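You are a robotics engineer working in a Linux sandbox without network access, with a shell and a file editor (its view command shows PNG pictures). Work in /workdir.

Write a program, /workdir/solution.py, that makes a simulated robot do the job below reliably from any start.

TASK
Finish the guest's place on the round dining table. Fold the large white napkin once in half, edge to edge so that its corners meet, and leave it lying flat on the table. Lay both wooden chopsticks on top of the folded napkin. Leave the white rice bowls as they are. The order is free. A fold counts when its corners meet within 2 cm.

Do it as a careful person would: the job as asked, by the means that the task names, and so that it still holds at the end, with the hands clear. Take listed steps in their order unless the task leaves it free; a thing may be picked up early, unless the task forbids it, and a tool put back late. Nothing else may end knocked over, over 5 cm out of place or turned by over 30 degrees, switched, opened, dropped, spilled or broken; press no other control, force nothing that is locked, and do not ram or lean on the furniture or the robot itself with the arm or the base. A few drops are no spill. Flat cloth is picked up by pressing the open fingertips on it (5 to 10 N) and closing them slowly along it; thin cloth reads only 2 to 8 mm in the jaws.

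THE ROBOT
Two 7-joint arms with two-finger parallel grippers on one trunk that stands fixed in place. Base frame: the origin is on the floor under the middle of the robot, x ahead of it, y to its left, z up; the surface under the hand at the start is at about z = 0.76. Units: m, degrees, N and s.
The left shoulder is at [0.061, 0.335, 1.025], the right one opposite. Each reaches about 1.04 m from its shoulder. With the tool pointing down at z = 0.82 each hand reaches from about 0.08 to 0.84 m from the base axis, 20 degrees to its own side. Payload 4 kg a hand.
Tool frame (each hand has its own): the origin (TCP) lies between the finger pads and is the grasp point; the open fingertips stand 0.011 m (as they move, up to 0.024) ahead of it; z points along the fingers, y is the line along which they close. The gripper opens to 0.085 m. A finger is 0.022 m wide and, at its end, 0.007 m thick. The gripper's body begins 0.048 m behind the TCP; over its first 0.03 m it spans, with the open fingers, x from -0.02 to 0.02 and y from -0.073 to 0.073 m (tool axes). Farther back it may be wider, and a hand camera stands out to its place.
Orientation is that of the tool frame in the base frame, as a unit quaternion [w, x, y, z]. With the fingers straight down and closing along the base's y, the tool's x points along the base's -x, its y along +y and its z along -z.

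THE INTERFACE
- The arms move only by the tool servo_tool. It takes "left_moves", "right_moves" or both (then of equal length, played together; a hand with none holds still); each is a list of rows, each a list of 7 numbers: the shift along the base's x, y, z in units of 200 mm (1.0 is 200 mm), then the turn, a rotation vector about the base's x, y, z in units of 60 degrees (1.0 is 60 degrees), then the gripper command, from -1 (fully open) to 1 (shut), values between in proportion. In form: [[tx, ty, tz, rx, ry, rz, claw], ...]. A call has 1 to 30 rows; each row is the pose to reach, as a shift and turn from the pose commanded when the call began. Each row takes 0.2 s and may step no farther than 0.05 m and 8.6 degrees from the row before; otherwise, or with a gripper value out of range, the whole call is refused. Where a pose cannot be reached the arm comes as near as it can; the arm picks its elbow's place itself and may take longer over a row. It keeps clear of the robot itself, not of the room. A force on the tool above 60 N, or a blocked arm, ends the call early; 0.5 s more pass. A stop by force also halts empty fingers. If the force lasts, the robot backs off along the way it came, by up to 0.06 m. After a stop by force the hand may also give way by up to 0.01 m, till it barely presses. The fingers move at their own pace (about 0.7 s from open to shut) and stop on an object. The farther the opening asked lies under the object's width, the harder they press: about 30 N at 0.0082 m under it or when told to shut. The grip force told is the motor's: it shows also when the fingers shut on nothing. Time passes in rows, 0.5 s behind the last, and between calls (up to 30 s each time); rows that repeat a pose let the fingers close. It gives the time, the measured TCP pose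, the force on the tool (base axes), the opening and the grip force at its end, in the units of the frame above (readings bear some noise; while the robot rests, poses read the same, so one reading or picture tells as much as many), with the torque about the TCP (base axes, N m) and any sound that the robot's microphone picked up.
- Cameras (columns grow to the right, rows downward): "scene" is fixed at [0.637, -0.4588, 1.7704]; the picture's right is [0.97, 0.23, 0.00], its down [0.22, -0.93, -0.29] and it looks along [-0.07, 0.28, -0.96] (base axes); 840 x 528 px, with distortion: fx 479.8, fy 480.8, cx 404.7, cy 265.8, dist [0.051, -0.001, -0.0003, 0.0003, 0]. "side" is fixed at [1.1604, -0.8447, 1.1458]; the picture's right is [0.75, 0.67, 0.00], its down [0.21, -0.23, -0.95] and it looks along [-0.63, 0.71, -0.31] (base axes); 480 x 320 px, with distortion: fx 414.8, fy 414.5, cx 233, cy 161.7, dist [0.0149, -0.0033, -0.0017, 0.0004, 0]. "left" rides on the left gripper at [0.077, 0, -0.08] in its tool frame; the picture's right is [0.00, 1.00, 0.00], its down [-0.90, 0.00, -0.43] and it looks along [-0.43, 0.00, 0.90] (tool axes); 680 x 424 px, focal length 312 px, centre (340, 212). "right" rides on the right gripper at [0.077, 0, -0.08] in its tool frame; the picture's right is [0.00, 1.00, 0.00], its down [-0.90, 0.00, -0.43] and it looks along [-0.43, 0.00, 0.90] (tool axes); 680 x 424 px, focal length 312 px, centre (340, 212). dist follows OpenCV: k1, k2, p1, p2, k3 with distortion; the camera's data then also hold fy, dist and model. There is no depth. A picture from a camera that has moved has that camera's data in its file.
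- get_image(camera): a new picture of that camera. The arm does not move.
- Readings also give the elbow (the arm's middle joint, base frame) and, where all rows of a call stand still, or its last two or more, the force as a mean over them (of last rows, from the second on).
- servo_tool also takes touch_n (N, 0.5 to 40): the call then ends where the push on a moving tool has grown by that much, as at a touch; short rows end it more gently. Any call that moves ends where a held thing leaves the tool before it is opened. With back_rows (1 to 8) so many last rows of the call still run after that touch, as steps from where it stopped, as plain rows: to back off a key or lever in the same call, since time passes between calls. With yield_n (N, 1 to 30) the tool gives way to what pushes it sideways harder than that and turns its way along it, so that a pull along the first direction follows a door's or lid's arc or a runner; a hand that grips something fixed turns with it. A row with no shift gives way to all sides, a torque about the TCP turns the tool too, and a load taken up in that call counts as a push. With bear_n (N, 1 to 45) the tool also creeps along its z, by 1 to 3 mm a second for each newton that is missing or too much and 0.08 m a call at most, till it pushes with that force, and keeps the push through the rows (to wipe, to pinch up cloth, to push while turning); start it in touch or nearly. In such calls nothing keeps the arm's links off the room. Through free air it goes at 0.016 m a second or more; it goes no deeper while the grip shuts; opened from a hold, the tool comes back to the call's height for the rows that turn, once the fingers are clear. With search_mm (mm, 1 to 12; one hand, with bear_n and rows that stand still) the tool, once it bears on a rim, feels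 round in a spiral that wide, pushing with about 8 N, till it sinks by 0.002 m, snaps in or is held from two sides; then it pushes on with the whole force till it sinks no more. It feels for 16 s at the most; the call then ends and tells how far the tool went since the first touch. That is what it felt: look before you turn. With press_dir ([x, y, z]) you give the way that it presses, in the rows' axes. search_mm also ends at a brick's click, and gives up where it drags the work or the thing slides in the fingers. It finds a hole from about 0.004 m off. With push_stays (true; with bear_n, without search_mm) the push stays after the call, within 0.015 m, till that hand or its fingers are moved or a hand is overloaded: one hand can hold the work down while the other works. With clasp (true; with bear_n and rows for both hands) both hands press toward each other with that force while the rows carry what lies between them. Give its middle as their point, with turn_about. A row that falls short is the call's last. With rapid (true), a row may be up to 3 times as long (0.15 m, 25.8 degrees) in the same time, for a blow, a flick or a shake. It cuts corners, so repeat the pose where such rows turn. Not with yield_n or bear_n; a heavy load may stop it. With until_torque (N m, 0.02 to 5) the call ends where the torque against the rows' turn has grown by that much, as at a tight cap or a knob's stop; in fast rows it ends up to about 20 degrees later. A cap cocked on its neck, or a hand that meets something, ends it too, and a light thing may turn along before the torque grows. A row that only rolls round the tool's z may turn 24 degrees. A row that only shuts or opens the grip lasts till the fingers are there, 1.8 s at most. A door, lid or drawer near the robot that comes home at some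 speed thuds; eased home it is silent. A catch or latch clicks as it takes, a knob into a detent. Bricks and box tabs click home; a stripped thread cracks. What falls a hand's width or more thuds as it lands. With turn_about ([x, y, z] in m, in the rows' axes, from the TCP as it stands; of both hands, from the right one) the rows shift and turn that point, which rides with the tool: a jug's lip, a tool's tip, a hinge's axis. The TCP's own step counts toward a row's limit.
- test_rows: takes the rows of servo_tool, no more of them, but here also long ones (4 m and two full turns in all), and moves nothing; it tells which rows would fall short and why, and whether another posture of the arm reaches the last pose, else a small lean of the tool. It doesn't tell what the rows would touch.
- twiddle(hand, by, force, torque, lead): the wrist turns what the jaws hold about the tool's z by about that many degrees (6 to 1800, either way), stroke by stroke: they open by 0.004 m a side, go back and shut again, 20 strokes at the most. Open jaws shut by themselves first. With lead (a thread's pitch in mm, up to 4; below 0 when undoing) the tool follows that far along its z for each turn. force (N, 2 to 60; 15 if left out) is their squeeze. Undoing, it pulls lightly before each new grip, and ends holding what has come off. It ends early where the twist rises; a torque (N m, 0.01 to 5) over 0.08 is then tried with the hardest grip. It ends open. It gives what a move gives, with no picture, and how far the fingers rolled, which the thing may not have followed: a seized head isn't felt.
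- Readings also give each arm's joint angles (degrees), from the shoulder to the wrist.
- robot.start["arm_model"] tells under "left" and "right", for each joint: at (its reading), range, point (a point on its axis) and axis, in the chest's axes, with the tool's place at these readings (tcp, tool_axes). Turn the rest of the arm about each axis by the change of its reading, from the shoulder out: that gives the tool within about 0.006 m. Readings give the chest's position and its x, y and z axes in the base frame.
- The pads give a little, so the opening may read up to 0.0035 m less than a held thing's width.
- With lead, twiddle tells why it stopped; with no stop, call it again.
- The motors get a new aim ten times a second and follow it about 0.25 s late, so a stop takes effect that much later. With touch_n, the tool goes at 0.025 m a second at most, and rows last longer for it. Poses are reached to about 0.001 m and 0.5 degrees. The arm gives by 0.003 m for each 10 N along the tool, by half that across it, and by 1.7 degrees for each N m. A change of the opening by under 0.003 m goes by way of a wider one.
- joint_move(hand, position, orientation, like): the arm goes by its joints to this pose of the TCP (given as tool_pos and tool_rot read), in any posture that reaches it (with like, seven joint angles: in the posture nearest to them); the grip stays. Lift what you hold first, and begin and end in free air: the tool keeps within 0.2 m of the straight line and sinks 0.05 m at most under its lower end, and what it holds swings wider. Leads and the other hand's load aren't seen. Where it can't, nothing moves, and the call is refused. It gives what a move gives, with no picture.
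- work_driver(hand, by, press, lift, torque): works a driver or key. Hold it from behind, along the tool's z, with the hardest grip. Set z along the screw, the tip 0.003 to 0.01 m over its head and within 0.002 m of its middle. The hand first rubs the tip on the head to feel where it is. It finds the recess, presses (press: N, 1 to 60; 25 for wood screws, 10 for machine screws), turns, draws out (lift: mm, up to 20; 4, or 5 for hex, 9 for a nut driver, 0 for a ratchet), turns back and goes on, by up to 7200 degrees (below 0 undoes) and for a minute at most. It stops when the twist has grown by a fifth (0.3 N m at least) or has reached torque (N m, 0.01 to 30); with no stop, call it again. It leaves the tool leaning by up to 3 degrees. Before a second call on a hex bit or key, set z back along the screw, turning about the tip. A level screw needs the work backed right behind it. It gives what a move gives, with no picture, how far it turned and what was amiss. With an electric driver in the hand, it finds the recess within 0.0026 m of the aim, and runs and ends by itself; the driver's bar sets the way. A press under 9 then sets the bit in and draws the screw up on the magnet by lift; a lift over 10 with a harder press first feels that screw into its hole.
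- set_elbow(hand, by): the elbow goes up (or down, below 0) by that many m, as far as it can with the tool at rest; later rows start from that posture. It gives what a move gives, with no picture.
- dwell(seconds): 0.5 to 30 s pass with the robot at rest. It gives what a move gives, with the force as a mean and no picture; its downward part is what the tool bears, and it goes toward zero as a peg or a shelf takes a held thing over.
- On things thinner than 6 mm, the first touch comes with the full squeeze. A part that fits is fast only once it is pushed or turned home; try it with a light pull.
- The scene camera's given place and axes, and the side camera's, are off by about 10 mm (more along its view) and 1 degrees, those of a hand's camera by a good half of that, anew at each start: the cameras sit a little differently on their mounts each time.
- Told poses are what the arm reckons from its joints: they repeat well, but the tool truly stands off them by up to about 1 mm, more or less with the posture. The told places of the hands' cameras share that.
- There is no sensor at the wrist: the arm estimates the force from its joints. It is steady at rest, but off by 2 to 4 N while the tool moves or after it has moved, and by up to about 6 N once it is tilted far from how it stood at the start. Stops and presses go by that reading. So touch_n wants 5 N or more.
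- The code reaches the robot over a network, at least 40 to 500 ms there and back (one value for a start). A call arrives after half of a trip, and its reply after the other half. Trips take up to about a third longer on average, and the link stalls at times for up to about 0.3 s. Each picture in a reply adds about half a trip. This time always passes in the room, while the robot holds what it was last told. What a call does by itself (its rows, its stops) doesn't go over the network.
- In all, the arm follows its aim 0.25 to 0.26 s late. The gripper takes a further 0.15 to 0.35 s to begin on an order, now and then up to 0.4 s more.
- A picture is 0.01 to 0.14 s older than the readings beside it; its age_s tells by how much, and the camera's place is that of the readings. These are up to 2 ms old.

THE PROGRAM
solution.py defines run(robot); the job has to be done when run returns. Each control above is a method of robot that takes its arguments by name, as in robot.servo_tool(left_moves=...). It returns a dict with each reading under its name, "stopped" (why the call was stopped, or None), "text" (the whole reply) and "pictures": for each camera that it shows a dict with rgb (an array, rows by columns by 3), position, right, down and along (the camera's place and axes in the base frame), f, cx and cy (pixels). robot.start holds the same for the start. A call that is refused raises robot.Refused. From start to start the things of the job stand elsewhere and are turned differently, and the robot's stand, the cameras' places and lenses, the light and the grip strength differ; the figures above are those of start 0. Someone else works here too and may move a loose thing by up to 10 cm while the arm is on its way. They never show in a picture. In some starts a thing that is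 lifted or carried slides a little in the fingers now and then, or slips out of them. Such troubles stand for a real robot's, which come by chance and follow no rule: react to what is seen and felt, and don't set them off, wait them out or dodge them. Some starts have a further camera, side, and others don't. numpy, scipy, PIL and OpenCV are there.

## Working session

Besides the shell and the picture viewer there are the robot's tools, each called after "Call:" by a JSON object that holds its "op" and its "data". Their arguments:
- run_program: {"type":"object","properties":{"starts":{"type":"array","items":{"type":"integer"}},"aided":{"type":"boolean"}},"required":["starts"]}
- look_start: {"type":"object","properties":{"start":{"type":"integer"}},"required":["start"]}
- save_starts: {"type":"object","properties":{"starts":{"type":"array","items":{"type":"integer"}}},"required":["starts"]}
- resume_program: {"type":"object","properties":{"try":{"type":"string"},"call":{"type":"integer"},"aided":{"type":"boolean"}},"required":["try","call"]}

Start 0 reads:
t: 0.0
left_tool_pos: [0.4492, 0.0974, 1.0531]
left_tool_rot: [0.0, 0.003, 1.0, 0.0]
left_ft_force: [0.0, 0.0, 0.0]
left_moment: [0.0, 0.0, 0.0]
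left_gripper_width: 0.0853
left_grip_force: 0.2
left_joint angles: [15.7, 21.7, -22.4, 80.0, 8.2, 79.9, 142.2]
left_elbow: [0.209, 0.2942, 1.417]
right_tool_pos: [0.4972, -0.3838, 0.9812]
right_tool_rot: [0.001, 0.0, 1.0, 0.0]
right_ft_force: [0.0, 0.0, 0.0]
right_moment: [0.0, 0.0, 0.0]
right_gripper_width: 0.0853
right_grip_force: 0.1
right_joint angles: [38.2, 36.5, 75.5, 94.1, -36.0, 78.0, -137.5]
right_elbow: [0.267, -0.1802, 1.359]
chest position: [0.0001, -0.0, 1.0247]
chest axes: [[1.0, -0.0004, 0.0], [0.0004, 1.0, 0.0], [0.0, 0.0, 1.0]]
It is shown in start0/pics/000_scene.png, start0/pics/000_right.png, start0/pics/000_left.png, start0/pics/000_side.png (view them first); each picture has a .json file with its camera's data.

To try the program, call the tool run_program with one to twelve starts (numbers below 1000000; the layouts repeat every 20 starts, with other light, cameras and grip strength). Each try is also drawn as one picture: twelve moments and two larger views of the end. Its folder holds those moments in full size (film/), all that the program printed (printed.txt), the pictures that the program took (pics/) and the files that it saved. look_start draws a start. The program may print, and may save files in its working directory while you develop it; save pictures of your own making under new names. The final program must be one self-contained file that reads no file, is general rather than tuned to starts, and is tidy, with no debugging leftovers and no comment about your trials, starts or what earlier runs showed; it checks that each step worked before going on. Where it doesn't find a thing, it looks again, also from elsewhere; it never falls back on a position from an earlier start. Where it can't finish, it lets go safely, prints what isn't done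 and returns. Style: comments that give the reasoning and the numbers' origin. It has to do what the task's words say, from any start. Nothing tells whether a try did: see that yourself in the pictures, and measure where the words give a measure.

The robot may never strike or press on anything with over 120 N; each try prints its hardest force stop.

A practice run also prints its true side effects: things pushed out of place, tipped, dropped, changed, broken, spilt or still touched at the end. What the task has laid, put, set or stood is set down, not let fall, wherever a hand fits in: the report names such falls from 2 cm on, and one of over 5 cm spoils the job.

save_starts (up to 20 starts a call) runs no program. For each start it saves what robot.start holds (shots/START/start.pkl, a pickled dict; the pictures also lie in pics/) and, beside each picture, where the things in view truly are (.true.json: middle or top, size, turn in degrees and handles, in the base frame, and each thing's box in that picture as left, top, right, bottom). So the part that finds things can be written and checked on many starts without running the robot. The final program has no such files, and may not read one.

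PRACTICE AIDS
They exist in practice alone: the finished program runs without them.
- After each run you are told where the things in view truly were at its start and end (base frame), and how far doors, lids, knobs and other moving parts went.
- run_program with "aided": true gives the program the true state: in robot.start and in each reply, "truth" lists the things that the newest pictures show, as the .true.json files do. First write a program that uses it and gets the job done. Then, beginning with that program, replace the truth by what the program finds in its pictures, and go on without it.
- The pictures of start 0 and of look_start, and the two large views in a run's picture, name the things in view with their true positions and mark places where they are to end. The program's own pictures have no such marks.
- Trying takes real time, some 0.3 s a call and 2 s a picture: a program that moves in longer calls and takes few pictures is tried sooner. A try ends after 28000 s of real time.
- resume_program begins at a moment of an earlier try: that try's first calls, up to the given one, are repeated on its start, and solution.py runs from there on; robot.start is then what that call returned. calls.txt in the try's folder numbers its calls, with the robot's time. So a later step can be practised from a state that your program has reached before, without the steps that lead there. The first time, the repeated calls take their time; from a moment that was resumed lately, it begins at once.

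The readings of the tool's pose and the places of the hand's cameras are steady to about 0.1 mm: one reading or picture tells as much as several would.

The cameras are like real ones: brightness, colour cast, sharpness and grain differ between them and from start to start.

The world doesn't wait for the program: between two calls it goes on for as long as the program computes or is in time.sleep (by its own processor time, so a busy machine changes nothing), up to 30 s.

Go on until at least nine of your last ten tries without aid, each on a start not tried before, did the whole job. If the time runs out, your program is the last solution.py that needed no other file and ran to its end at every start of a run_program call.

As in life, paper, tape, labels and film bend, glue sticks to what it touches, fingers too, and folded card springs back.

```bash
cd /workdir; ls -laR . | head -50; for f in start0/pics/*.json; do echo $f; cat $f; echo; done; nproc; python3 -c "import cv2, scipy, numpy; print(cv2.__version__, scipy.__version__, numpy.__version__)"
```

```text
.:
total 16
drwxr-xr-x  4 agent agent 4096 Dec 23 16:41 .
drwxr-xr-x 22 root  root  4096 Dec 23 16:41 ..
drwxr-xr-x  2 agent agent 4096 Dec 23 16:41 pics
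drwxr-xr-x  3 agent agent 4096 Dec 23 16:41 start0

./pics:
total 8
drwxr-xr-x 2 agent agent 4096 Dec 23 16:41 .
drwxr-xr-x 4 agent agent 4096 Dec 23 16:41 ..

./start0:
total 12
drwxr-xr-x 3 agent agent 4096 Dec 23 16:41 .
drwxr-xr-x 4 agent agent 4096 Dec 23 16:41 ..
drwxr-xr-x 2 agent agent 4096 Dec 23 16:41 pics

./start0/pics:
total 1472
drwxr-xr-x 2 agent agent   4096 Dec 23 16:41 .
drwxr-xr-x 3 agent agent   4096 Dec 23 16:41 ..
-rw-r--r-- 1 agent agent    197 Jan  1  1970 000_left.json
-rw-r--r-- 1 agent agent 326921 Jan  1  1970 000_left.png
-rw-r--r-- 1 agent agent    195 Jan  1  1970 000_right.json
-rw-r--r-- 1 agent agent 334272 Jan  1  1970 000_right.png
-rw-r--r-- 1 agent agent    274 Jan  1  1970 000_scene.json
-rw-r--r-- 1 agent agent 587138 Jan  1  1970 000_scene.png
-rw-r--r-- 1 agent agent    277 Jan  1  1970 000_side.json
-rw-r--r-- 1 agent agent 228166 Jan  1  1970 000_side.png
start0/pics/000_left.json
{"position": [0.3723, 0.0983, 1.1336], "right": [0.0048, 1.0, -0.0004], "down": [0.9016, -0.0041, 0.4324], "along": [0.4324, -0.0024, -0.9017], "f": 311.6, "cx": 340.0, "cy": 212.0, "age_s": 0.053}
start0/pics/000_right.json
{"position": [0.4203, -0.3842, 1.0612], "right": [0.0002, 1.0, -0.001], "down": [0.9012, 0.0003, 0.4333], "along": [0.4333, -0.001, -0.9012], "f": 311.6, "cx": 340.0, "cy": 212.0, "age_s": 0.032}
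start0/pics/000_scene.json
{"position": [0.637, -0.4588, 1.7704], "right": [0.9721, 0.2344, 0.0], "down": [0.2243, -0.9301, -0.2909], "along": [-0.0682, 0.2828, -0.9567], "f": 479.8, "cx": 404.7, "cy": 265.8, "fy": 480.8, "dist": [0.051, -0.001, -0.0003, 0.0003, 0], "model": "radial", "age_s": 0.111}
start0/pics/000_side.json
{"position": [1.1604, -0.8447, 1.1458], "right": [0.7458, 0.6661, 0.0], "down": [0.2055, -0.2301, -0.9512], "along": [-0.6336, 0.7095, -0.3085], "f": 414.8, "cx": 233.0, "cy": 161.7, "fy": 414.5, "dist": [0.0149, -0.0033, -0.0017, 0.0004, 0], "model": "radial", "age_s": 0.079}
2
4.12.0 1.16.1 2.3.5
```

View /workdir/start0/pics/000_scene.png

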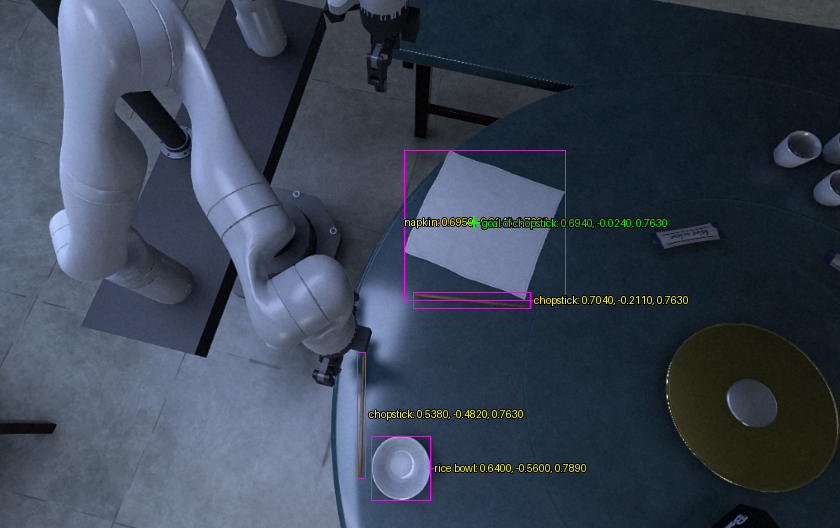

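View /workdir/start0/pics/000_right.png

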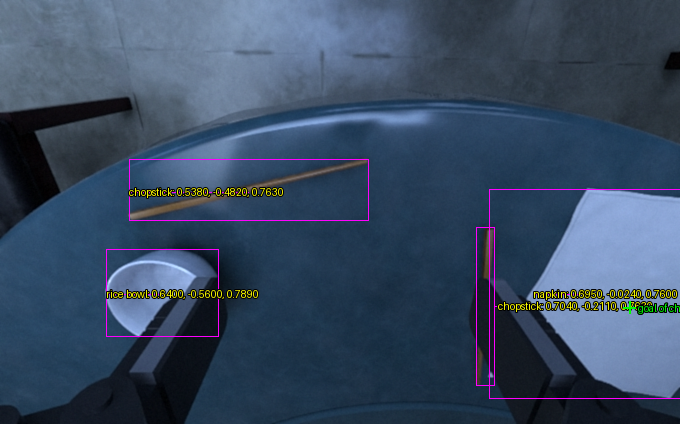

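View /workdir/start0/pics/000_left.png

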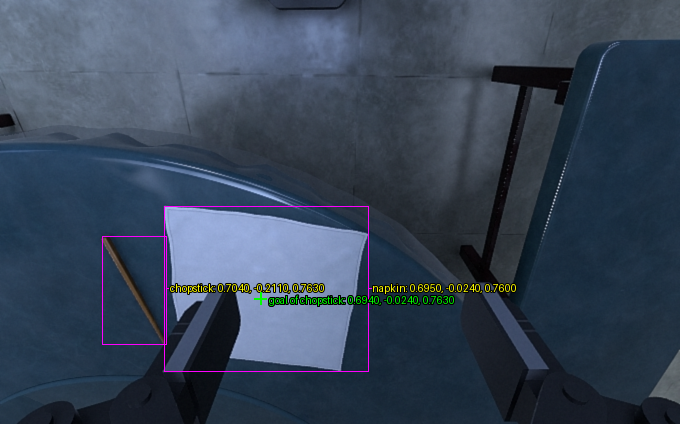

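View /workdir/start0/pics/000_side.png

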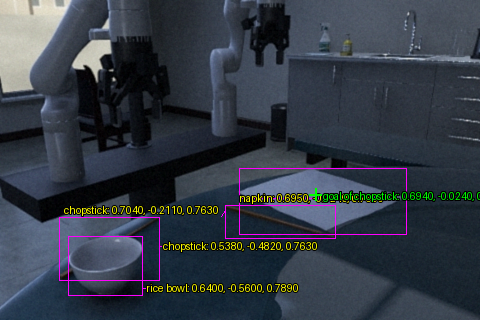

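Call:
{"op": "save_starts", "data": {"starts": [0,1,2,3,4,5,6,7,8,9,10,11,12,13,14,15,16,17,18,19]}}

```text
shots/0: start.pkl, pics/000_scene.true.json, pics/000_right.true.json, pics/000_left.true.json, pics/000_side.true.json
shots/1: start.pkl, pics/000_scene.true.json, pics/000_right.true.json, pics/000_left.true.json, pics/000_side.true.json
shots/2: start.pkl, pics/000_scene.true.json, pics/000_right.true.json, pics/000_left.true.json, pics/000_side.true.json
shots/3: start.pkl, pics/000_scene.true.json, pics/000_right.true.json, pics/000_left.true.json, pics/000_side.true.json
shots/4: start.pkl, pics/000_scene.true.json, pics/000_right.true.json, pics/000_left.true.json, pics/000_side.true.json
shots/5: start.pkl, pics/000_scene.true.json, pics/000_right.true.json, pics/000_left.true.json, pics/000_side.true.json
shots/6: start.pkl, pics/000_scene.true.json, pics/000_right.true.json, pics/000_left.true.json, pics/000_side.true.json
shots/7: start.pkl, pics/000_scene.true.json, pics/000_right.true.json, pics/000_left.true.json, pics/000_side.true.json
shots/8: start.pkl, pics/000_scene.true.json, pics/000_right.true.json, pics/000_left.true.json, pics/000_side.true.json
shots/9: start.pkl, pics/000_scene.true.json, pics/000_right.true.json, pics/000_left.true.json, pics/000_side.true.json
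shots/10: start.pkl, pics/000_scene.true.json, pics/000_right.true.json, pics/000_left.true.json, pics/000_side.true.json
shots/11: start.pkl, pics/000_scene.true.json, pics/000_right.true.json, pics/000_left.true.json, pics/000_side.true.json
shots/12: start.pkl, pics/000_scene.true.json, pics/000_right.true.json, pics/000_left.true.json, pics/000_side.true.json
shots/13: start.pkl, pics/000_scene.true.json, pics/000_right.true.json, pics/000_left.true.json, pics/000_side.true.json
shots/14: start.pkl, pics/000_scene.true.json, pics/000_right.true.json, pics/000_left.true.json, pics/000_side.true.json
shots/15: start.pkl, pics/000_scene.true.json, pics/000_right.true.json, pics/000_left.true.json, pics/000_side.true.json
shots/16: start.pkl, pics/000_scene.true.json, pics/000_right.true.json, pics/000_left.true.json, pics/000_side.true.json
shots/17: start.pkl, pics/000_scene.true.json, pics/000_right.true.json, pics/000_left.true.json, pics/000_side.true.json
shots/18: start.pkl, pics/000_scene.true.json, pics/000_right.true.json, pics/000_left.true.json, pics/000_side.true.json
shots/19: start.pkl, pics/000_scene.true.json, pics/000_right.true.json, pics/000_left.true.json, pics/000_side.true.json
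```

```bash
cd /workdir; ls shots/0 shots/0/pics; cat shots/0/pics/000_scene.true.json; echo; python3 -c "
import pickle
d=pickle.load(open('shots/0/start.pkl','rb'))
for k,v in d.items():
    if k=='pictures':
        for c,p in v.items(): print(c,{a:(b if a!='rgb' else b.shape) for a,b in p.items()})
    else: print(k,repr(v)[:3000])
"
python3 - <<'E'
import json,pickle
for s in range(20):
    d=pickle.load(open(f'/workdir/shots/{s}/start.pkl','rb'))
    print(s,list(d['pictures']),d['left_tool_pos'],d['right_tool_pos'],d['pictures']['scene']['position'],d['pictures']['scene']['rgb'].shape, d.get('chest position'))
    t=json.load(open(f'/workdir/shots/{s}/pics/000_scene.true.json'))
    for o in (t if isinstance(t,list) else t.get('things',t)): print('   ',o)
E
```

```text
shots/0:
pics
start.pkl

shots/0/pics:
000_left.json
000_left.png
000_left.true.json
000_right.json
000_right.png
000_right.true.json
000_scene.json
000_scene.png
000_scene.true.json
000_side.json
000_side.png
000_side.true.json
{"time_s": 0.0, "things": [{"name": "napkin", "centre": [0.695, -0.024, 0.76], "corners": [[0.815, -0.18, 0.761], [0.858, 0.09, 0.761], [0.581, 0.131, 0.763], [0.536, -0.138, 0.761]], "top_z": 0.763, "own_corners": [[0.858, 0.09, 0.761], [0.581, 0.131, 0.763], [0.536, -0.138, 0.761], [0.815, -0.18, 0.761]], "lies_open": 0.96, "box": [404, 150, 565, 300]}, {"name": "dining table", "top": [0.72, -0.1, 0.76], "size": [0.22, 0.48], "yaw": 180.0}, {"name": "chopstick", "centre": [0.538, -0.482, 0.763], "size": [0.25, 0.007, 0.007], "yaw": 104.0, "tilt": 0, "foot_top_z": [0.759, 0.768], "box": [357, 352, 365, 478]}, {"name": "chopstick", "centre": [0.704, -0.211, 0.763], "size": [0.25, 0.007, 0.007], "yaw": 8.0, "tilt": 0, "foot_top_z": [0.759, 0.768], "box": [413, 292, 530, 308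]}, {"name": "rice bowl", "centre": [0.64, -0.56, 0.789], "size": [0.107, 0.107, 0.059], "yaw": 180.0, "tilt": 0, "foot_top_z": [0.76, 0.819], "box": [371, 436, 430, 500]}]}
stopped None
text 't: 0.0\nleft_tool_pos: [0.4492, 0.0974, 1.0531]\nleft_tool_rot: [0.0, 0.003, 1.0, 0.0]\nleft_ft_force: [0.0, 0.0, 0.0]\nleft_moment: [0.0, 0.0, 0.0]\nleft_gripper_width: 0.0853\nleft_grip_force: 0.2\nleft_joint angles: [15.7, 21.7, -22.4, 80.0, 8.2, 79.9, 142.2]\nleft_elbow: [0.209, 0.2942, 1.417]\nright_tool_pos: [0.4972, -0.3838, 0.9812]\nright_tool_rot: [0.001, 0.0, 1.0, 0.0]\nright_ft_force: [0.0, 0.0, 0.0]\nright_moment: [0.0, 0.0, 0.0]\nright_gripper_width: 0.0853\nright_grip_force: 0.1\nright_joint angles: [38.2, 36.5, 75.5, 94.1, -36.0, 78.0, -137.5]\nright_elbow: [0.267, -0.1802, 1.359]\nchest position: [0.0001, -0.0, 1.0247]\nchest axes: [[1.0, -0.0004, 0.0], [0.0004, 1.0, 0.0], [0.0, 0.0, 1.0]]'
t 0.0
left_tool_pos [0.4492, 0.0974, 1.0531]
left_tool_rot [0.0, 0.003, 1.0, 0.0]
left_ft_force [0.0, 0.0, 0.0]
left_moment [0.0, 0.0, 0.0]
left_gripper_width 0.0853
left_grip_force 0.2
left_joint angles [15.7, 21.7, -22.4, 80.0, 8.2, 79.9, 142.2]
left_elbow [0.209, 0.2942, 1.417]
right_tool_pos [0.4972, -0.3838, 0.9812]
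right_tool_rot [0.001, 0.0, 1.0, 0.0]
right_ft_force [0.0, 0.0, 0.0]
right_moment [0.0, 0.0, 0.0]
right_gripper_width 0.0853
right_grip_force 0.1
right_joint angles [38.2, 36.5, 75.5, 94.1, -36.0, 78.0, -137.5]
right_elbow [0.267, -0.1802, 1.359]
chest position [0.0001, -0.0, 1.0247]
chest axes [[1.0, -0.0004, 0.0], [0.0004, 1.0, 0.0], [0.0, 0.0, 1.0]]
scene {'position': array([ 0.637 , -0.4588,  1.7704]), 'right': array([0.9721, 0.2344, 0.    ]), 'down': array([ 0.2243, -0.9301, -0.2909]), 'along': array([-0.0682,  0.2828, -0.9567]), 'f': 479.8, 'cx': 404.7, 'cy': 265.8, 'fy': 480.8, 'dist': array([ 0.051 , -0.001 , -0.0003,  0.0003,  0.    ]), 'model': 'radial', 'age_s': 0.111, 'rgb': (528, 840, 3)}
right {'position': array([ 0.4203, -0.3842,  1.0612]), 'right': array([ 2.e-04,  1.e+00, -1.e-03]), 'down': array([9.012e-01, 3.000e-04, 4.333e-01]), 'along': array([ 0.4333, -0.001 , -0.9012]), 'f': 311.6, 'cx': 340.0, 'cy': 212.0, 'age_s': 0.032, 'rgb': (424, 680, 3)}
left {'position': array([0.3723, 0.0983, 1.1336]), 'right': array([ 4.8e-03,  1.0e+00, -4.0e-04]), 'down': array([ 0.9016, -0.0041,  0.4324]), 'along': array([ 0.4324, -0.0024, -0.9017]), 'f': 311.6, 'cx': 340.0, 'cy': 212.0, 'age_s': 0.053, 'rgb': (424, 680, 3)}
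side {'position': array([ 1.1604, -0.8447,  1.1458]), 'right': array([0.7458, 0.6661, 0.    ]), 'down': array([ 0.2055, -0.2301, -0.9512]), 'along': array([-0.6336,  0.7095, -0.3085]), 'f': 414.8, 'cx': 233.0, 'cy': 161.7, 'fy': 414.5, 'dist': array([ 0.0149, -0.0033, -0.0017,  0.0004,  0.    ]), 'model': 'radial', 'age_s': 0.079, 'rgb': (320, 480, 3)}
arm_model {'left': {'at': [15.69, 21.71, -22.38, 79.97, 8.21, 79.89, 142.16], 'range': [[-175.0, 175.0], [-126.0, 126.0], [-175.0, 175.0], [2.0, 145.0], [-175.0, 175.0], [-117.0, 117.0], [-175.0, 175.0]], 'point': [[0.06, 0.33, -0.1284], [0.0615, 0.3352, 0.0], [0.1381, 0.3203, 0.1955], [0.2093, 0.2942, 0.3918], [0.367, 0.1625, 0.3563], [0.449, 0.0981, 0.3377], [0.449, 0.0978, 0.1703]], 'axis': [[0.0, 0.0, -1.0], [0.2705, 0.9627, 0.0], [0.3561, -0.1, 0.9291], [0.5907, 0.7945, -0.1409], [0.7751, -0.6072, -0.1749], [0.6167, 0.7872, -0.0002], [0.0004, -0.0006, -1.0]], 'slides': [False, False, False, False, False, False, False], 'tcp': [0.449, 0.0978, 0.0282], 'tool_axes': [[-1.0, 0.004, -0.0004], [0.004, 1.0, -0.0006], [0.0004, -0.0006, -1.0]]}, 'right': {'at': [38.17, 36.48, 75.46, 94.07, -36.04, 78.03, -137.51], 'range': [[-175.0, 175.0], [-126.0, 126.0], [-175.0, 175.0], [2.0, 145.0], [-175.0, 175.0], [-117.0, 117.0], [-175.0, 175.0]], 'point': [[0.06, -0.33, -0.1284], [0.0633, -0.3342, 0.0], [0.1656, -0.2619, 0.1692], [0.2668, -0.1803, 0.3346], [0.4202, -0.3137, 0.288], [0.4968, -0.3835, 0.2662], [0.4971, -0.3835, 0.0988]], 'axis': [[0.0, 0.0, 1.0], [-0.6181, 0.7861, 0.0], [-0.4674, -0.3675, -0.804], [0.4566, 0.6784, -0.5755], [-0.7219, 0.6606, 0.206], [0.6751, 0.7377, 0.0002], [-0.0013, 0.0008, 1.0]], 'slides': [False, False, False, False, False, False, False], 'tcp': [0.4973, -0.3836, -0.0433], 'tool_axes': [[-1.0, -0.0004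, -0.0013], [-0.0004, 1.0, -0.0008], [0.0013, -0.0008, -1.0]]}}
0 ['scene', 'right', 'left', 'side'] [0.4492, 0.0974, 1.0531] [0.4972, -0.3838, 0.9812] [ 0.637  -0.4588  1.7704] (528, 840, 3) [0.0001, -0.0, 1.0247]
    {'name': 'napkin', 'centre': [0.695, -0.024, 0.76], 'corners': [[0.815, -0.18, 0.761], [0.858, 0.09, 0.761], [0.581, 0.131, 0.763], [0.536, -0.138, 0.761]], 'top_z': 0.763, 'own_corners': [[0.858, 0.09, 0.761], [0.581, 0.131, 0.763], [0.536, -0.138, 0.761], [0.815, -0.18, 0.761]], 'lies_open': 0.96, 'box': [404, 150, 565, 300]}
    {'name': 'dining table', 'top': [0.72, -0.1, 0.76], 'size': [0.22, 0.48], 'yaw': 180.0}
    {'name': 'chopstick', 'centre': [0.538, -0.482, 0.763], 'size': [0.25, 0.007, 0.007], 'yaw': 104.0, 'tilt': 0, 'foot_top_z': [0.759, 0.768], 'box': [357, 352, 365, 478]}
    {'name': 'chopstick', 'centre': [0.704, -0.211, 0.763], 'size': [0.25, 0.007, 0.007], 'yaw': 8.0, 'tilt': 0, 'foot_top_z': [0.759, 0.768], 'box': [413, 292, 530, 308]}
    {'name': 'rice bowl', 'centre': [0.64, -0.56, 0.789], 'size': [0.107, 0.107, 0.059], 'yaw': 180.0, 'tilt': 0, 'foot_top_z': [0.76, 0.819], 'box': [371, 436, 430, 500]}
1 ['scene', 'right', 'left', 'side'] [0.5118, 0.1817, 0.9858] [0.4852, -0.2456, 1.0292] [0.7539 0.1787 1.6739] (528, 840, 3) [-0.0, 0.0001, 1.0249]
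    {'name': 'napkin', 'centre': [0.645, 0.026, 0.76], 'corners': [[0.765, -0.13, 0.761], [0.808, 0.14, 0.761], [0.531, 0.181, 0.763], [0.486, -0.088, 0.761]], 'top_z': 0.763, 'own_corners': [[0.808, 0.14, 0.761], [0.531, 0.181, 0.763], [0.486, -0.088, 0.761], [0.765, -0.13, 0.761]], 'lies_open': 0.96, 'box': [290, 236, 503, 448]}
    {'name': 'dining table', 'top': [0.67, -0.05, 0.76], 'size': [0.22, 0.48], 'yaw': 180.0}
    {'name': 'chopstick', 'centre': [0.654, -0.211, 0.763], 'size': [0.25, 0.007, 0.007], 'yaw': -2.0, 'tilt': 0, 'foot_top_z': [0.759, 0.768], 'box': [257, 203, 367, 281]}
    {'name': 'chopstick', 'centre': [0.603, -0.285, 0.763], 'size': [0.25, 0.007, 0.007], 'yaw': 171.0, 'tilt': 0, 'foot_top_z': [0.759, 0.768], 'box': [252, 169, 368, 231]}
    {'name': 'rice bowl', 'centre': [0.59, -0.401, 0.789], 'size': [0.107, 0.107, 0.059], 'yaw': 180.0, 'tilt': 0, 'foot_top_z': [0.76, 0.819], 'box': [248, 115, 305, 170]}
2 ['scene', 'right', 'left', 'side'] [0.5128, 0.1795, 1.0436] [0.4732, -0.2678, 1.0522] [ 0.6632 -0.079   1.7206] (528, 840, 3) [0.0, -0.0002, 1.0247]
    {'name': 'napkin', 'centre': [0.645, 0.026, 0.76], 'corners': [[0.765, -0.13, 0.761], [0.808, 0.14, 0.761], [0.531, 0.181, 0.763], [0.486, -0.088, 0.761]], 'top_z': 0.763, 'own_corners': [[0.808, 0.14, 0.761], [0.531, 0.181, 0.763], [0.486, -0.088, 0.761], [0.765, -0.13, 0.761]], 'lies_open': 0.96, 'box': [326, 164, 614, 450]}
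    {'name': 'dining table', 'top': [0.67, -0.05, 0.76], 'size': [0.22, 0.48], 'yaw': 180.0}
    {'name': 'chopstick', 'centre': [0.574, -0.255, 0.763], 'size': [0.25, 0.007, 0.007], 'yaw': 176.0, 'tilt': 0, 'foot_top_z': [0.759, 0.768], 'box': [214, 322, 328, 480]}
    {'name': 'chopstick', 'centre': [0.557, -0.208, 0.763], 'size': [0.25, 0.007, 0.007], 'yaw': -171.0, 'tilt': 0, 'foot_top_z': [0.759, 0.768], 'box': [219, 303, 362, 431]}
    {'name': 'rice bowl', 'centre': [0.743, -0.43, 0.789], 'size': [0.107, 0.107, 0.059], 'yaw': 180.0, 'tilt': 0, 'foot_top_z': [0.76, 0.819]}
3 ['scene', 'right', 'left', 'side'] [0.4563, 0.0567, 0.9822] [0.4811, -0.3464, 1.0263] [0.5419 0.0265 1.7243] (528, 840, 3) [0.0001, 0.0, 1.0247]
    {'name': 'napkin', 'centre': [0.645, -0.024, 0.76], 'corners': [[0.765, -0.18, 0.761], [0.808, 0.09, 0.761], [0.531, 0.131, 0.763], [0.486, -0.138, 0.761]], 'top_z': 0.763, 'own_corners': [[0.808, 0.09, 0.761], [0.531, 0.131, 0.763], [0.486, -0.138, 0.761], [0.765, -0.18, 0.761]], 'lies_open': 0.96, 'box': [255, 228, 431, 398]}
    {'name': 'dining table', 'top': [0.67, -0.1, 0.76], 'size': [0.22, 0.48], 'yaw': 180.0}
    {'name': 'chopstick', 'centre': [0.509, -0.355, 0.763], 'size': [0.25, 0.007, 0.007], 'yaw': 174.0, 'tilt': 0, 'foot_top_z': [0.759, 0.768], 'box': [353, 129, 483, 144]}
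    {'name': 'chopstick', 'centre': [0.587, -0.303, 0.763], 'size': [0.25, 0.007, 0.007], 'yaw': -178.0, 'tilt': 0, 'foot_top_z': [0.759, 0.768], 'box': [311, 160, 443, 169]}
    {'name': 'rice bowl', 'centre': [0.59, -0.641, 0.789], 'size': [0.107, 0.107, 0.059], 'yaw': 180.0, 'tilt': 0, 'foot_top_z': [0.76, 0.819], 'box': [350, -4, 397, 13]}
4 ['scene', 'right', 'left', 'side'] [0.457, 0.0497, 0.9467] [0.4963, -0.3834, 0.9714] [ 0.7861 -0.1834  1.7125] (528, 840, 3) [0.0, 0.0002, 1.0246]
    {'name': 'napkin', 'centre': [0.695, -0.024, 0.76], 'corners': [[0.815, -0.18, 0.761], [0.858, 0.09, 0.761], [0.581, 0.131, 0.763], [0.536, -0.138, 0.761]], 'top_z': 0.763, 'own_corners': [[0.858, 0.09, 0.761], [0.581, 0.131, 0.763], [0.536, -0.138, 0.761], [0.815, -0.18, 0.761]], 'lies_open': 0.96, 'box': [338, 194, 564, 417]}
    {'name': 'dining table', 'top': [0.72, -0.1, 0.76], 'size': [0.22, 0.48], 'yaw': 180.0}
    {'name': 'chopstick', 'centre': [0.55, -0.254, 0.763], 'size': [0.25, 0.007, 0.007], 'yaw': 165.0, 'tilt': 0, 'foot_top_z': [0.759, 0.768], 'box': [260, 232, 306, 377]}
    {'name': 'chopstick', 'centre': [0.665, -0.382, 0.763], 'size': [0.25, 0.007, 0.007], 'yaw': -7.0, 'tilt': 0, 'foot_top_z': [0.759, 0.768], 'box': [214, 335, 283, 485]}
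    {'name': 'rice bowl', 'centre': [0.606, -0.48, 0.789], 'size': [0.107, 0.107, 0.059], 'yaw': 180.0, 'tilt': 0, 'foot_top_z': [0.76, 0.819], 'box': [121, 375, 199, 451]}
5 ['scene', 'right', 'left', 'side'] [0.459, 0.0235, 0.9859] [0.5139, -0.3594, 1.0282] [ 0.8461 -0.0388  1.6887] (528, 840, 3) [0.0002, -0.0, 1.0247]
    {'name': 'napkin', 'centre': [0.645, -0.024, 0.76], 'corners': [[0.765, -0.18, 0.761], [0.808, 0.09, 0.761], [0.531, 0.131, 0.763], [0.486, -0.138, 0.761]], 'top_z': 0.763, 'own_corners': [[0.808, 0.09, 0.761], [0.531, 0.131, 0.763], [0.486, -0.138, 0.761], [0.765, -0.18, 0.761]], 'lies_open': 0.96, 'box': [339, 253, 541, 461]}
    {'name': 'dining table', 'top': [0.67, -0.1, 0.76], 'size': [0.22, 0.48], 'yaw': -180.0}
    {'name': 'chopstick', 'centre': [0.534, -0.44, 0.763], 'size': [0.25, 0.007, 0.007], 'yaw': 175.0, 'tilt': 0, 'foot_top_z': [0.759, 0.768], 'box': [214, 182, 275, 296]}
    {'name': 'chopstick', 'centre': [0.679, -0.285, 0.763], 'size': [0.25, 0.007, 0.007], 'yaw': 10.0, 'tilt': 0, 'foot_top_z': [0.759, 0.768], 'box': [284, 263, 310, 400]}
    {'name': 'rice bowl', 'centre': [0.59, -0.539, 0.789], 'size': [0.107, 0.107, 0.059], 'yaw': -180.0, 'tilt': 0, 'foot_top_z': [0.76, 0.819], 'box': [143, 212, 206, 269]}
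6 ['scene', 'right', 'left', 'side'] [0.5315, 0.1157, 0.9673] [0.4916, -0.232, 1.0171] [ 0.7656 -0.0803  1.7246] (528, 840, 3) [-0.0001, -0.0, 1.0246]
    {'name': 'napkin', 'centre': [0.695, 0.026, 0.76], 'corners': [[0.815, -0.13, 0.761], [0.858, 0.14, 0.761], [0.581, 0.181, 0.763], [0.536, -0.088, 0.761]], 'top_z': 0.763, 'own_corners': [[0.858, 0.14, 0.761], [0.581, 0.181, 0.763], [0.536, -0.088, 0.761], [0.815, -0.13, 0.761]], 'lies_open': 0.96, 'box': [324, 196, 537, 407]}
    {'name': 'dining table', 'top': [0.72, -0.05, 0.76], 'size': [0.22, 0.48], 'yaw': 180.0}
    {'name': 'chopstick', 'centre': [0.573, -0.229, 0.763], 'size': [0.25, 0.007, 0.007], 'yaw': 9.0, 'tilt': 0, 'foot_top_z': [0.759, 0.768], 'box': [215, 250, 306, 369]}
    {'name': 'chopstick', 'centre': [0.725, -0.306, 0.763], 'size': [0.25, 0.007, 0.007], 'yaw': -166.0, 'tilt': 0, 'foot_top_z': [0.759, 0.768], 'box': [209, 356, 315, 475]}
    {'name': 'rice bowl', 'centre': [0.64, -0.576, 0.789], 'size': [0.107, 0.107, 0.059], 'yaw': 180.0, 'tilt': 0, 'foot_top_z': [0.76, 0.819], 'box': [24, 423, 106, 501]}
7 ['scene', 'right', 'left', 'side'] [0.5129, 0.1812, 0.9535] [0.5526, -0.2963, 0.9899] [ 0.6684 -0.1356  1.7542] (528, 840, 3) [-0.0, 0.0, 1.0247]
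    {'name': 'napkin', 'centre': [0.645, 0.026, 0.76], 'corners': [[0.765, -0.13, 0.761], [0.808, 0.14, 0.761], [0.531, 0.181, 0.763], [0.486, -0.088, 0.761]], 'top_z': 0.763, 'own_corners': [[0.808, 0.14, 0.761], [0.531, 0.181, 0.763], [0.486, -0.088, 0.761], [0.765, -0.13, 0.761]], 'lies_open': 0.96, 'box': [359, 171, 581, 391]}
    {'name': 'dining table', 'top': [0.67, -0.05, 0.76], 'size': [0.22, 0.48], 'yaw': -180.0}
    {'name': 'chopstick', 'centre': [0.727, -0.266, 0.763], 'size': [0.25, 0.007, 0.007], 'yaw': 72.0, 'tilt': 0, 'foot_top_z': [0.759, 0.768], 'box': [275, 396, 425, 444]}
    {'name': 'chopstick', 'centre': [0.629, -0.285, 0.763], 'size': [0.25, 0.007, 0.007], 'yaw': -76.0, 'tilt': 0, 'foot_top_z': [0.759, 0.768], 'box': [254, 317, 360, 435]}
    {'name': 'rice bowl', 'centre': [0.59, -0.496, 0.789], 'size': [0.107, 0.107, 0.059], 'yaw': -180.0, 'tilt': 0, 'foot_top_z': [0.76, 0.819], 'box': [134, 401, 208, 475]}
8 ['scene', 'right', 'left', 'side'] [0.5325, 0.1053, 0.9584] [0.5139, -0.3584, 0.9611] [ 0.8484 -0.3089  1.7393] (528, 840, 3) [0.0001, -0.0001, 1.0247]
    {'name': 'napkin', 'centre': [0.645, 0.026, 0.76], 'corners': [[0.765, -0.13, 0.761], [0.808, 0.14, 0.761], [0.531, 0.181, 0.763], [0.486, -0.088, 0.761]], 'top_z': 0.763, 'own_corners': [[0.808, 0.14, 0.761], [0.531, 0.181, 0.763], [0.486, -0.088, 0.761], [0.765, -0.13, 0.761]], 'lies_open': 0.96, 'box': [368, 141, 561, 321]}
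    {'name': 'dining table', 'top': [0.67, -0.05, 0.76], 'size': [0.22, 0.48], 'yaw': 180.0}
    {'name': 'chopstick', 'centre': [0.744, -0.425, 0.763], 'size': [0.25, 0.007, 0.007], 'yaw': 71.0, 'tilt': 0, 'foot_top_z': [0.759, 0.768], 'box': [261, 394, 389, 459]}
    {'name': 'chopstick', 'centre': [0.573, -0.167, 0.763], 'size': [0.25, 0.007, 0.007], 'yaw': 11.0, 'tilt': 0, 'foot_top_z': [0.759, 0.768], 'box': [317, 229, 420, 301]}
    {'name': 'rice bowl', 'centre': [0.59, -0.63, 0.789], 'size': [0.107, 0.107, 0.059], 'yaw': 180.0, 'tilt': 0, 'foot_top_z': [0.76, 0.819], 'box': [136, 412, 205, 481]}
9 ['scene', 'right', 'left', 'side'] [0.5354, 0.0946, 0.9698] [0.4639, -0.4274, 1.0534] [ 0.7193 -0.2096  1.8166] (528, 840, 3) [0.0001, -0.0001, 1.025]
    {'name': 'napkin', 'centre': [0.645, -0.024, 0.76], 'corners': [[0.765, -0.18, 0.761], [0.808, 0.09, 0.761], [0.531, 0.131, 0.763], [0.486, -0.138, 0.761]], 'top_z': 0.763, 'own_corners': [[0.808, 0.09, 0.761], [0.531, 0.131, 0.763], [0.486, -0.138, 0.761], [0.765, -0.18, 0.761]], 'lies_open': 0.96, 'box': [440, 262, 617, 453]}
    {'name': 'dining table', 'top': [0.67, -0.1, 0.76], 'size': [0.22, 0.48], 'yaw': -180.0}
    {'name': 'chopstick', 'centre': [0.68, -0.562, 0.763], 'size': [0.25, 0.007, 0.007], 'yaw': 87.0, 'tilt': 0, 'foot_top_z': [0.759, 0.768], 'box': [121, 391, 279, 396]}
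    {'name': 'chopstick', 'centre': [0.656, -0.273, 0.763], 'size': [0.25, 0.007, 0.007], 'yaw': -14.0, 'tilt': 0, 'foot_top_z': [0.759, 0.768], 'box': [362, 293, 395, 446]}
    {'name': 'rice bowl', 'centre': [0.59, -0.597, 0.789], 'size': [0.107, 0.107, 0.059], 'yaw': -180.0, 'tilt': 0, 'foot_top_z': [0.76, 0.819], 'box': [133, 301, 204, 370]}
10 ['scene', 'right', 'left', 'side'] [0.5276, 0.1314, 0.9503] [0.4809, -0.2531, 1.0272] [ 0.7898 -0.0227  2.0866] (528, 840, 3) [0.0001, -0.0, 1.0249]
    {'name': 'napkin', 'centre': [0.645, 0.026, 0.76], 'corners': [[0.765, -0.13, 0.761], [0.808, 0.14, 0.761], [0.531, 0.181, 0.763], [0.486, -0.088, 0.761]], 'top_z': 0.763, 'own_corners': [[0.808, 0.14, 0.761], [0.531, 0.181, 0.763], [0.486, -0.088, 0.761], [0.765, -0.13, 0.761]], 'lies_open': 0.96, 'box': [355, 265, 536, 454]}
    {'name': 'dining table', 'top': [0.67, -0.05, 0.76], 'size': [0.22, 0.48], 'yaw': 180.0}
    {'name': 'chopstick', 'centre': [0.478, -0.285, 0.763], 'size': [0.25, 0.007, 0.007], 'yaw': 83.0, 'tilt': 0, 'foot_top_z': [0.759, 0.768], 'box': [232, 231, 359, 264]}
    {'name': 'chopstick', 'centre': [0.661, -0.298, 0.763], 'size': [0.25, 0.007, 0.007], 'yaw': 10.0, 'tilt': 0, 'foot_top_z': [0.759, 0.768], 'box': [270, 276, 275, 409]}
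    {'name': 'rice bowl', 'centre': [0.59, -0.587, 0.789], 'size': [0.107, 0.107, 0.059], 'yaw': 180.0, 'tilt': 0, 'foot_top_z': [0.76, 0.819], 'box': [85, 252, 148, 310]}
11 ['scene', 'right', 'left', 'side'] [0.5173, 0.1658, 1.0214] [0.5648, -0.2724, 0.9599] [ 0.2086 -0.0599  1.6846] (528, 840, 3) [0.0001, 0.0001, 1.0249]
    {'name': 'napkin', 'centre': [0.645, 0.026, 0.76], 'corners': [[0.765, -0.13, 0.761], [0.808, 0.14, 0.761], [0.531, 0.181, 0.763], [0.486, -0.088, 0.761]], 'top_z': 0.763, 'own_corners': [[0.808, 0.14, 0.761], [0.531, 0.181, 0.763], [0.486, -0.088, 0.761], [0.765, -0.13, 0.761]], 'lies_open': 0.96, 'box': [265, 164, 441, 326]}
    {'name': 'dining table', 'top': [0.67, -0.05, 0.76], 'size': [0.22, 0.48], 'yaw': 180.0}
    {'name': 'chopstick', 'centre': [0.532, -0.311, 0.763], 'size': [0.25, 0.007, 0.007], 'yaw': 12.0, 'tilt': 0, 'foot_top_z': [0.759, 0.768], 'box': [530, 232, 583, 370]}
    {'name': 'chopstick', 'centre': [0.651, -0.216, 0.763], 'size': [0.25, 0.007, 0.007], 'yaw': 16.0, 'tilt': 0, 'foot_top_z': [0.759, 0.768], 'box': [468, 177, 521, 299]}
    {'name': 'rice bowl', 'centre': [0.669, -0.43, 0.789], 'size': [0.107, 0.107, 0.059], 'yaw': 180.0, 'tilt': 0, 'foot_top_z': [0.76, 0.819], 'box': [599, 181, 656, 241]}
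12 ['scene', 'right', 'left', 'side'] [0.5369, 0.0859, 0.9591] [0.5156, -0.3555, 1.0095] [ 0.7868 -0.0526  1.7262] (528, 840, 3) [-0.0001, -0.0001, 1.0249]
    {'name': 'napkin', 'centre': [0.645, -0.024, 0.76], 'corners': [[0.765, -0.18, 0.761], [0.808, 0.09, 0.761], [0.531, 0.131, 0.763], [0.486, -0.138, 0.761]], 'top_z': 0.763, 'own_corners': [[0.808, 0.09, 0.761], [0.531, 0.131, 0.763], [0.486, -0.138, 0.761], [0.765, -0.18, 0.761]], 'lies_open': 0.96, 'box': [350, 230, 546, 431]}
    {'name': 'dining table', 'top': [0.67, -0.1, 0.76], 'size': [0.22, 0.48], 'yaw': -180.0}
    {'name': 'chopstick', 'centre': [0.612, -0.334, 0.763], 'size': [0.25, 0.007, 0.007], 'yaw': 0.0, 'tilt': 0, 'foot_top_z': [0.759, 0.768], 'box': [274, 202, 321, 324]}
    {'name': 'chopstick', 'centre': [0.597, -0.438, 0.763], 'size': [0.25, 0.007, 0.007], 'yaw': -33.0, 'tilt': 0, 'foot_top_z': [0.759, 0.768], 'box': [195, 199, 302, 282]}
    {'name': 'rice bowl', 'centre': [0.59, -0.605, 0.789], 'size': [0.107, 0.107, 0.059], 'yaw': -180.0, 'tilt': 0, 'foot_top_z': [0.76, 0.819], 'box': [127, 176, 190, 232]}
13 ['scene', 'right', 'left', 'side'] [0.4536, 0.0757, 1.0437] [0.478, -0.3639, 1.0341] [0.7657 0.095  1.711 ] (528, 840, 3) [0.0001, 0.0, 1.0249]
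    {'name': 'napkin', 'centre': [0.645, 0.026, 0.76], 'corners': [[0.765, -0.13, 0.761], [0.808, 0.14, 0.761], [0.531, 0.181, 0.763], [0.486, -0.088, 0.761]], 'top_z': 0.763, 'own_corners': [[0.808, 0.14, 0.761], [0.531, 0.181, 0.763], [0.486, -0.088, 0.761], [0.765, -0.13, 0.761]], 'lies_open': 0.96, 'box': [321, 250, 500, 431]}
    {'name': 'dining table', 'top': [0.67, -0.05, 0.76], 'size': [0.22, 0.48], 'yaw': 180.0}
    {'name': 'chopstick', 'centre': [0.526, -0.398, 0.763], 'size': [0.25, 0.007, 0.007], 'yaw': 171.0, 'tilt': 0, 'foot_top_z': [0.759, 0.768], 'box': [257, 155, 339, 223]}
    {'name': 'chopstick', 'centre': [0.532, -0.245, 0.763], 'size': [0.25, 0.007, 0.007], 'yaw': -2.0, 'tilt': 0, 'foot_top_z': [0.759, 0.768], 'box': [311, 187, 383, 266]}
    {'name': 'rice bowl', 'centre': [0.59, -0.598, 0.789], 'size': [0.107, 0.107, 0.059], 'yaw': 180.0, 'tilt': 0, 'foot_top_z': [0.76, 0.819], 'box': [186, 129, 235, 175]}
14 ['scene', 'right', 'left', 'side'] [0.5187, 0.1607, 0.9666] [0.5448, -0.3103, 0.9847] [0.9708 0.1185 1.9969] (528, 840, 3) [0.0, 0.0, 1.0248]
    {'name': 'napkin', 'centre': [0.645, 0.026, 0.76], 'corners': [[0.765, -0.13, 0.761], [0.808, 0.14, 0.761], [0.531, 0.181, 0.763], [0.486, -0.088, 0.761]], 'top_z': 0.763, 'own_corners': [[0.808, 0.14, 0.761], [0.531, 0.181, 0.763], [0.486, -0.088, 0.761], [0.765, -0.13, 0.761]], 'lies_open': 0.96, 'box': [327, 253, 542, 468]}
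    {'name': 'dining table', 'top': [0.67, -0.05, 0.76], 'size': [0.22, 0.48], 'yaw': 180.0}
    {'name': 'chopstick', 'centre': [0.638, -0.34, 0.763], 'size': [0.25, 0.007, 0.007], 'yaw': 176.0, 'tilt': 0, 'foot_top_z': [0.759, 0.768], 'box': [217, 213, 296, 323]}
    {'name': 'chopstick', 'centre': [0.537, -0.235, 0.763], 'size': [0.25, 0.007, 0.007], 'yaw': 174.0, 'tilt': 0, 'foot_top_z': [0.759, 0.768], 'box': [294, 193, 371, 298]}
    {'name': 'rice bowl', 'centre': [0.644, -0.43, 0.789], 'size': [0.107, 0.107, 0.059], 'yaw': 180.0, 'tilt': 0, 'foot_top_z': [0.76, 0.819], 'box': [177, 210, 237, 267]}
15 ['scene', 'right', 'left', 'side'] [0.4557, 0.0598, 0.9775] [0.4645, -0.2818, 1.0511] [ 0.7087 -0.1404  1.7511] (528, 840, 3) [-0.0, -0.0, 1.0248]
    {'name': 'napkin', 'centre': [0.695, 0.026, 0.76], 'corners': [[0.815, -0.13, 0.761], [0.858, 0.14, 0.761], [0.581, 0.181, 0.763], [0.536, -0.088, 0.761]], 'top_z': 0.763, 'own_corners': [[0.858, 0.14, 0.761], [0.581, 0.181, 0.763], [0.536, -0.088, 0.761], [0.815, -0.13, 0.761]], 'lies_open': 0.96, 'box': [328, 143, 554, 363]}
    {'name': 'dining table', 'top': [0.72, -0.05, 0.76], 'size': [0.22, 0.48], 'yaw': 180.0}
    {'name': 'chopstick', 'centre': [0.603, -0.39, 0.763], 'size': [0.25, 0.007, 0.007], 'yaw': 5.0, 'tilt': 0, 'foot_top_z': [0.759, 0.768], 'box': [200, 403, 337, 473]}
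    {'name': 'chopstick', 'centre': [0.673, -0.269, 0.763], 'size': [0.25, 0.007, 0.007], 'yaw': -170.0, 'tilt': 0, 'foot_top_z': [0.759, 0.768], 'box': [273, 367, 414, 423]}
    {'name': 'rice bowl', 'centre': [0.64, -0.537, 0.789], 'size': [0.107, 0.107, 0.059], 'yaw': 180.0, 'tilt': 0, 'foot_top_z': [0.76, 0.819], 'box': [195, 506, 265, 537]}
16 ['scene', 'right', 'left', 'side'] [0.4538, 0.075, 1.0534] [0.527, -0.3398, 0.9741] [ 0.7031 -0.0743  1.7412] (528, 840, 3) [0.0, -0.0001, 1.0249]
    {'name': 'napkin', 'centre': [0.645, 0.026, 0.76], 'corners': [[0.765, -0.13, 0.761], [0.808, 0.14, 0.761], [0.531, 0.181, 0.763], [0.486, -0.088, 0.761]], 'top_z': 0.763, 'own_corners': [[0.808, 0.14, 0.761], [0.531, 0.181, 0.763], [0.486, -0.088, 0.761], [0.765, -0.13, 0.761]], 'lies_open': 0.96, 'box': [366, 258, 543, 445]}
    {'name': 'dining table', 'top': [0.67, -0.05, 0.76], 'size': [0.22, 0.48], 'yaw': 180.0}
    {'name': 'chopstick', 'centre': [0.551, -0.373, 0.763], 'size': [0.25, 0.007, 0.007], 'yaw': -172.0, 'tilt': 0, 'foot_top_z': [0.759, 0.768], 'box': [233, 223, 243, 358]}
    {'name': 'chopstick', 'centre': [0.57, -0.233, 0.763], 'size': [0.25, 0.007, 0.007], 'yaw': -21.0, 'tilt': 0, 'foot_top_z': [0.759, 0.768], 'box': [283, 239, 345, 366]}
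    {'name': 'rice bowl', 'centre': [0.59, -0.513, 0.789], 'size': [0.107, 0.107, 0.059], 'yaw': 180.0, 'tilt': 0, 'foot_top_z': [0.76, 0.819], 'box': [110, 272, 178, 336]}
17 ['scene', 'right', 'left', 'side'] [0.4562, 0.0569, 0.9629] [0.558, -0.4518, 0.9718] [ 0.5532 -0.0129  1.7958] (528, 840, 3) [0.0001, 0.0, 1.0248]
    {'name': 'napkin', 'centre': [0.645, -0.024, 0.76], 'corners': [[0.765, -0.18, 0.761], [0.808, 0.09, 0.761], [0.531, 0.131, 0.763], [0.486, -0.138, 0.761]], 'top_z': 0.763, 'own_corners': [[0.808, 0.09, 0.761], [0.531, 0.131, 0.763], [0.486, -0.138, 0.761], [0.765, -0.18, 0.761]], 'lies_open': 0.96, 'box': [290, 261, 435, 407]}
    {'name': 'dining table', 'top': [0.67, -0.1, 0.76], 'size': [0.22, 0.48], 'yaw': 180.0}
    {'name': 'chopstick', 'centre': [0.474, -0.412, 0.763], 'size': [0.25, 0.007, 0.007], 'yaw': 91.0, 'tilt': 0, 'foot_top_z': [0.759, 0.768], 'box': [373, 90, 407, 196]}
    {'name': 'chopstick', 'centre': [0.708, -0.494, 0.763], 'size': [0.25, 0.007, 0.007], 'yaw': -85.0, 'tilt': 0, 'foot_top_z': [0.759, 0.768], 'box': [260, 85, 300, 187]}
    {'name': 'rice bowl', 'centre': [0.59, -0.607, 0.789], 'size': [0.107, 0.107, 0.059], 'yaw': 180.0, 'tilt': 0, 'foot_top_z': [0.76, 0.819], 'box': [288, 46, 328, 91]}
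18 ['scene', 'right', 'left', 'side'] [0.5306, 0.1176, 0.9447] [0.5401, -0.3187, 1.0039] [ 0.6576 -0.2359  1.7105] (528, 840, 3) [0.0001, -0.0001, 1.0245]
    {'name': 'napkin', 'centre': [0.645, 0.026, 0.76], 'corners': [[0.765, -0.13, 0.761], [0.808, 0.14, 0.761], [0.531, 0.181, 0.763], [0.486, -0.088, 0.761]], 'top_z': 0.763, 'own_corners': [[0.808, 0.14, 0.761], [0.531, 0.181, 0.763], [0.486, -0.088, 0.761], [0.765, -0.13, 0.761]], 'lies_open': 0.96, 'box': [343, 164, 607, 418]}
    {'name': 'dining table', 'top': [0.67, -0.05, 0.76], 'size': [0.22, 0.48], 'yaw': 180.0}
    {'name': 'chopstick', 'centre': [0.587, -0.247, 0.763], 'size': [0.25, 0.007, 0.007], 'yaw': 165.0, 'tilt': 0, 'foot_top_z': [0.759, 0.768], 'box': [294, 400, 448, 515]}
    {'name': 'chopstick', 'centre': [0.578, -0.19, 0.763], 'size': [0.25, 0.007, 0.007], 'yaw': 180.0, 'tilt': 0, 'foot_top_z': [0.759, 0.768], 'box': [293, 379, 466, 446]}
    {'name': 'rice bowl', 'centre': [0.638, -0.43, 0.789], 'size': [0.107, 0.107, 0.059], 'yaw': 180.0, 'tilt': 0, 'foot_top_z': [0.76, 0.819]}
19 ['scene', 'right', 'left', 'side'] [0.5321, 0.1073, 0.98] [0.5178, -0.3539, 0.9528] [ 0.9034 -0.3525  2.0744] (528, 840, 3) [-0.0002, 0.0003, 1.0247]
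    {'name': 'napkin', 'centre': [0.645, 0.026, 0.76], 'corners': [[0.765, -0.13, 0.761], [0.808, 0.14, 0.761], [0.531, 0.181, 0.763], [0.486, -0.088, 0.761]], 'top_z': 0.763, 'own_corners': [[0.808, 0.14, 0.761], [0.531, 0.181, 0.763], [0.486, -0.088, 0.761], [0.765, -0.13, 0.761]], 'lies_open': 0.96, 'box': [380, 221, 576, 406]}
    {'name': 'dining table', 'top': [0.67, -0.05, 0.76], 'size': [0.22, 0.48], 'yaw': 180.0}
    {'name': 'chopstick', 'centre': [0.493, -0.395, 0.763], 'size': [0.25, 0.007, 0.007], 'yaw': -78.0, 'tilt': 0, 'foot_top_z': [0.759, 0.768], 'box': [200, 326, 297, 429]}
    {'name': 'chopstick', 'centre': [0.57, -0.193, 0.763], 'size': [0.25, 0.007, 0.007], 'yaw': -16.0, 'tilt': 0, 'foot_top_z': [0.759, 0.768], 'box': [337, 285, 386, 406]}
    {'name': 'rice bowl', 'centre': [0.652, -0.43, 0.789], 'size': [0.107, 0.107, 0.059], 'yaw': 180.0, 'tilt': 0, 'foot_top_z': [0.76, 0.819], 'box': [246, 422, 308, 487]}
```

```bash
cd /workdir; mkdir -p dev; cat > dev/mont.py <<'E'
import sys,cv2,numpy as np
def mont(files,out,cols,w=None,labels=None):
    ims=[cv2.imread(f) if isinstance(f,str) else f for f in files]
    if w is None: w=ims[0].shape[1]
    h=max(int(i.shape[0]*w/i.shape[1]) for i in ims)
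    rows=(len(ims)+cols-1)//cols
    M=np.zeros((rows*h,cols*w,3),np.uint8)
    for k,i in enumerate(ims):
        i=cv2.resize(i,(w,int(i.shape[0]*w/i.shape[1])),interpolation=cv2.INTER_AREA)
        if labels: cv2.putText(i,str(labels[k]),(4,16),0,0.55,(0,255,255),1)
        M[k//cols*h:k//cols*h+i.shape[0],k%cols*w:(k%cols+1)*w]=i
    cv2.imwrite(out,M)
if __name__=='__main__':
    import os
    mont(sys.argv[4:],sys.argv[1],int(sys.argv[2]),int(sys.argv[3]),[os.path.basename(f) for f in sys.argv[4:]])
E
python3 - <<'E'
import sys; sys.path.insert(0,'/workdir/dev')
from mont import *
mont([f'/workdir/shots/{s}/pics/000_scene.png' for s in range(0,10)],'/workdir/dev/m1.png',3,640,list(range(0,10)))
mont([f'/workdir/shots/{s}/pics/000_scene.png' for s in range(10,20)],'/workdir/dev/m2.png',3,640,list(range(10,20)))
mont([f'/workdir/shots/{s}/pics/000_right.png' for s in range(0,20)],'/workdir/dev/m3.png',4,480,list(range(0,20)))
E
```

```text
(no output)
```

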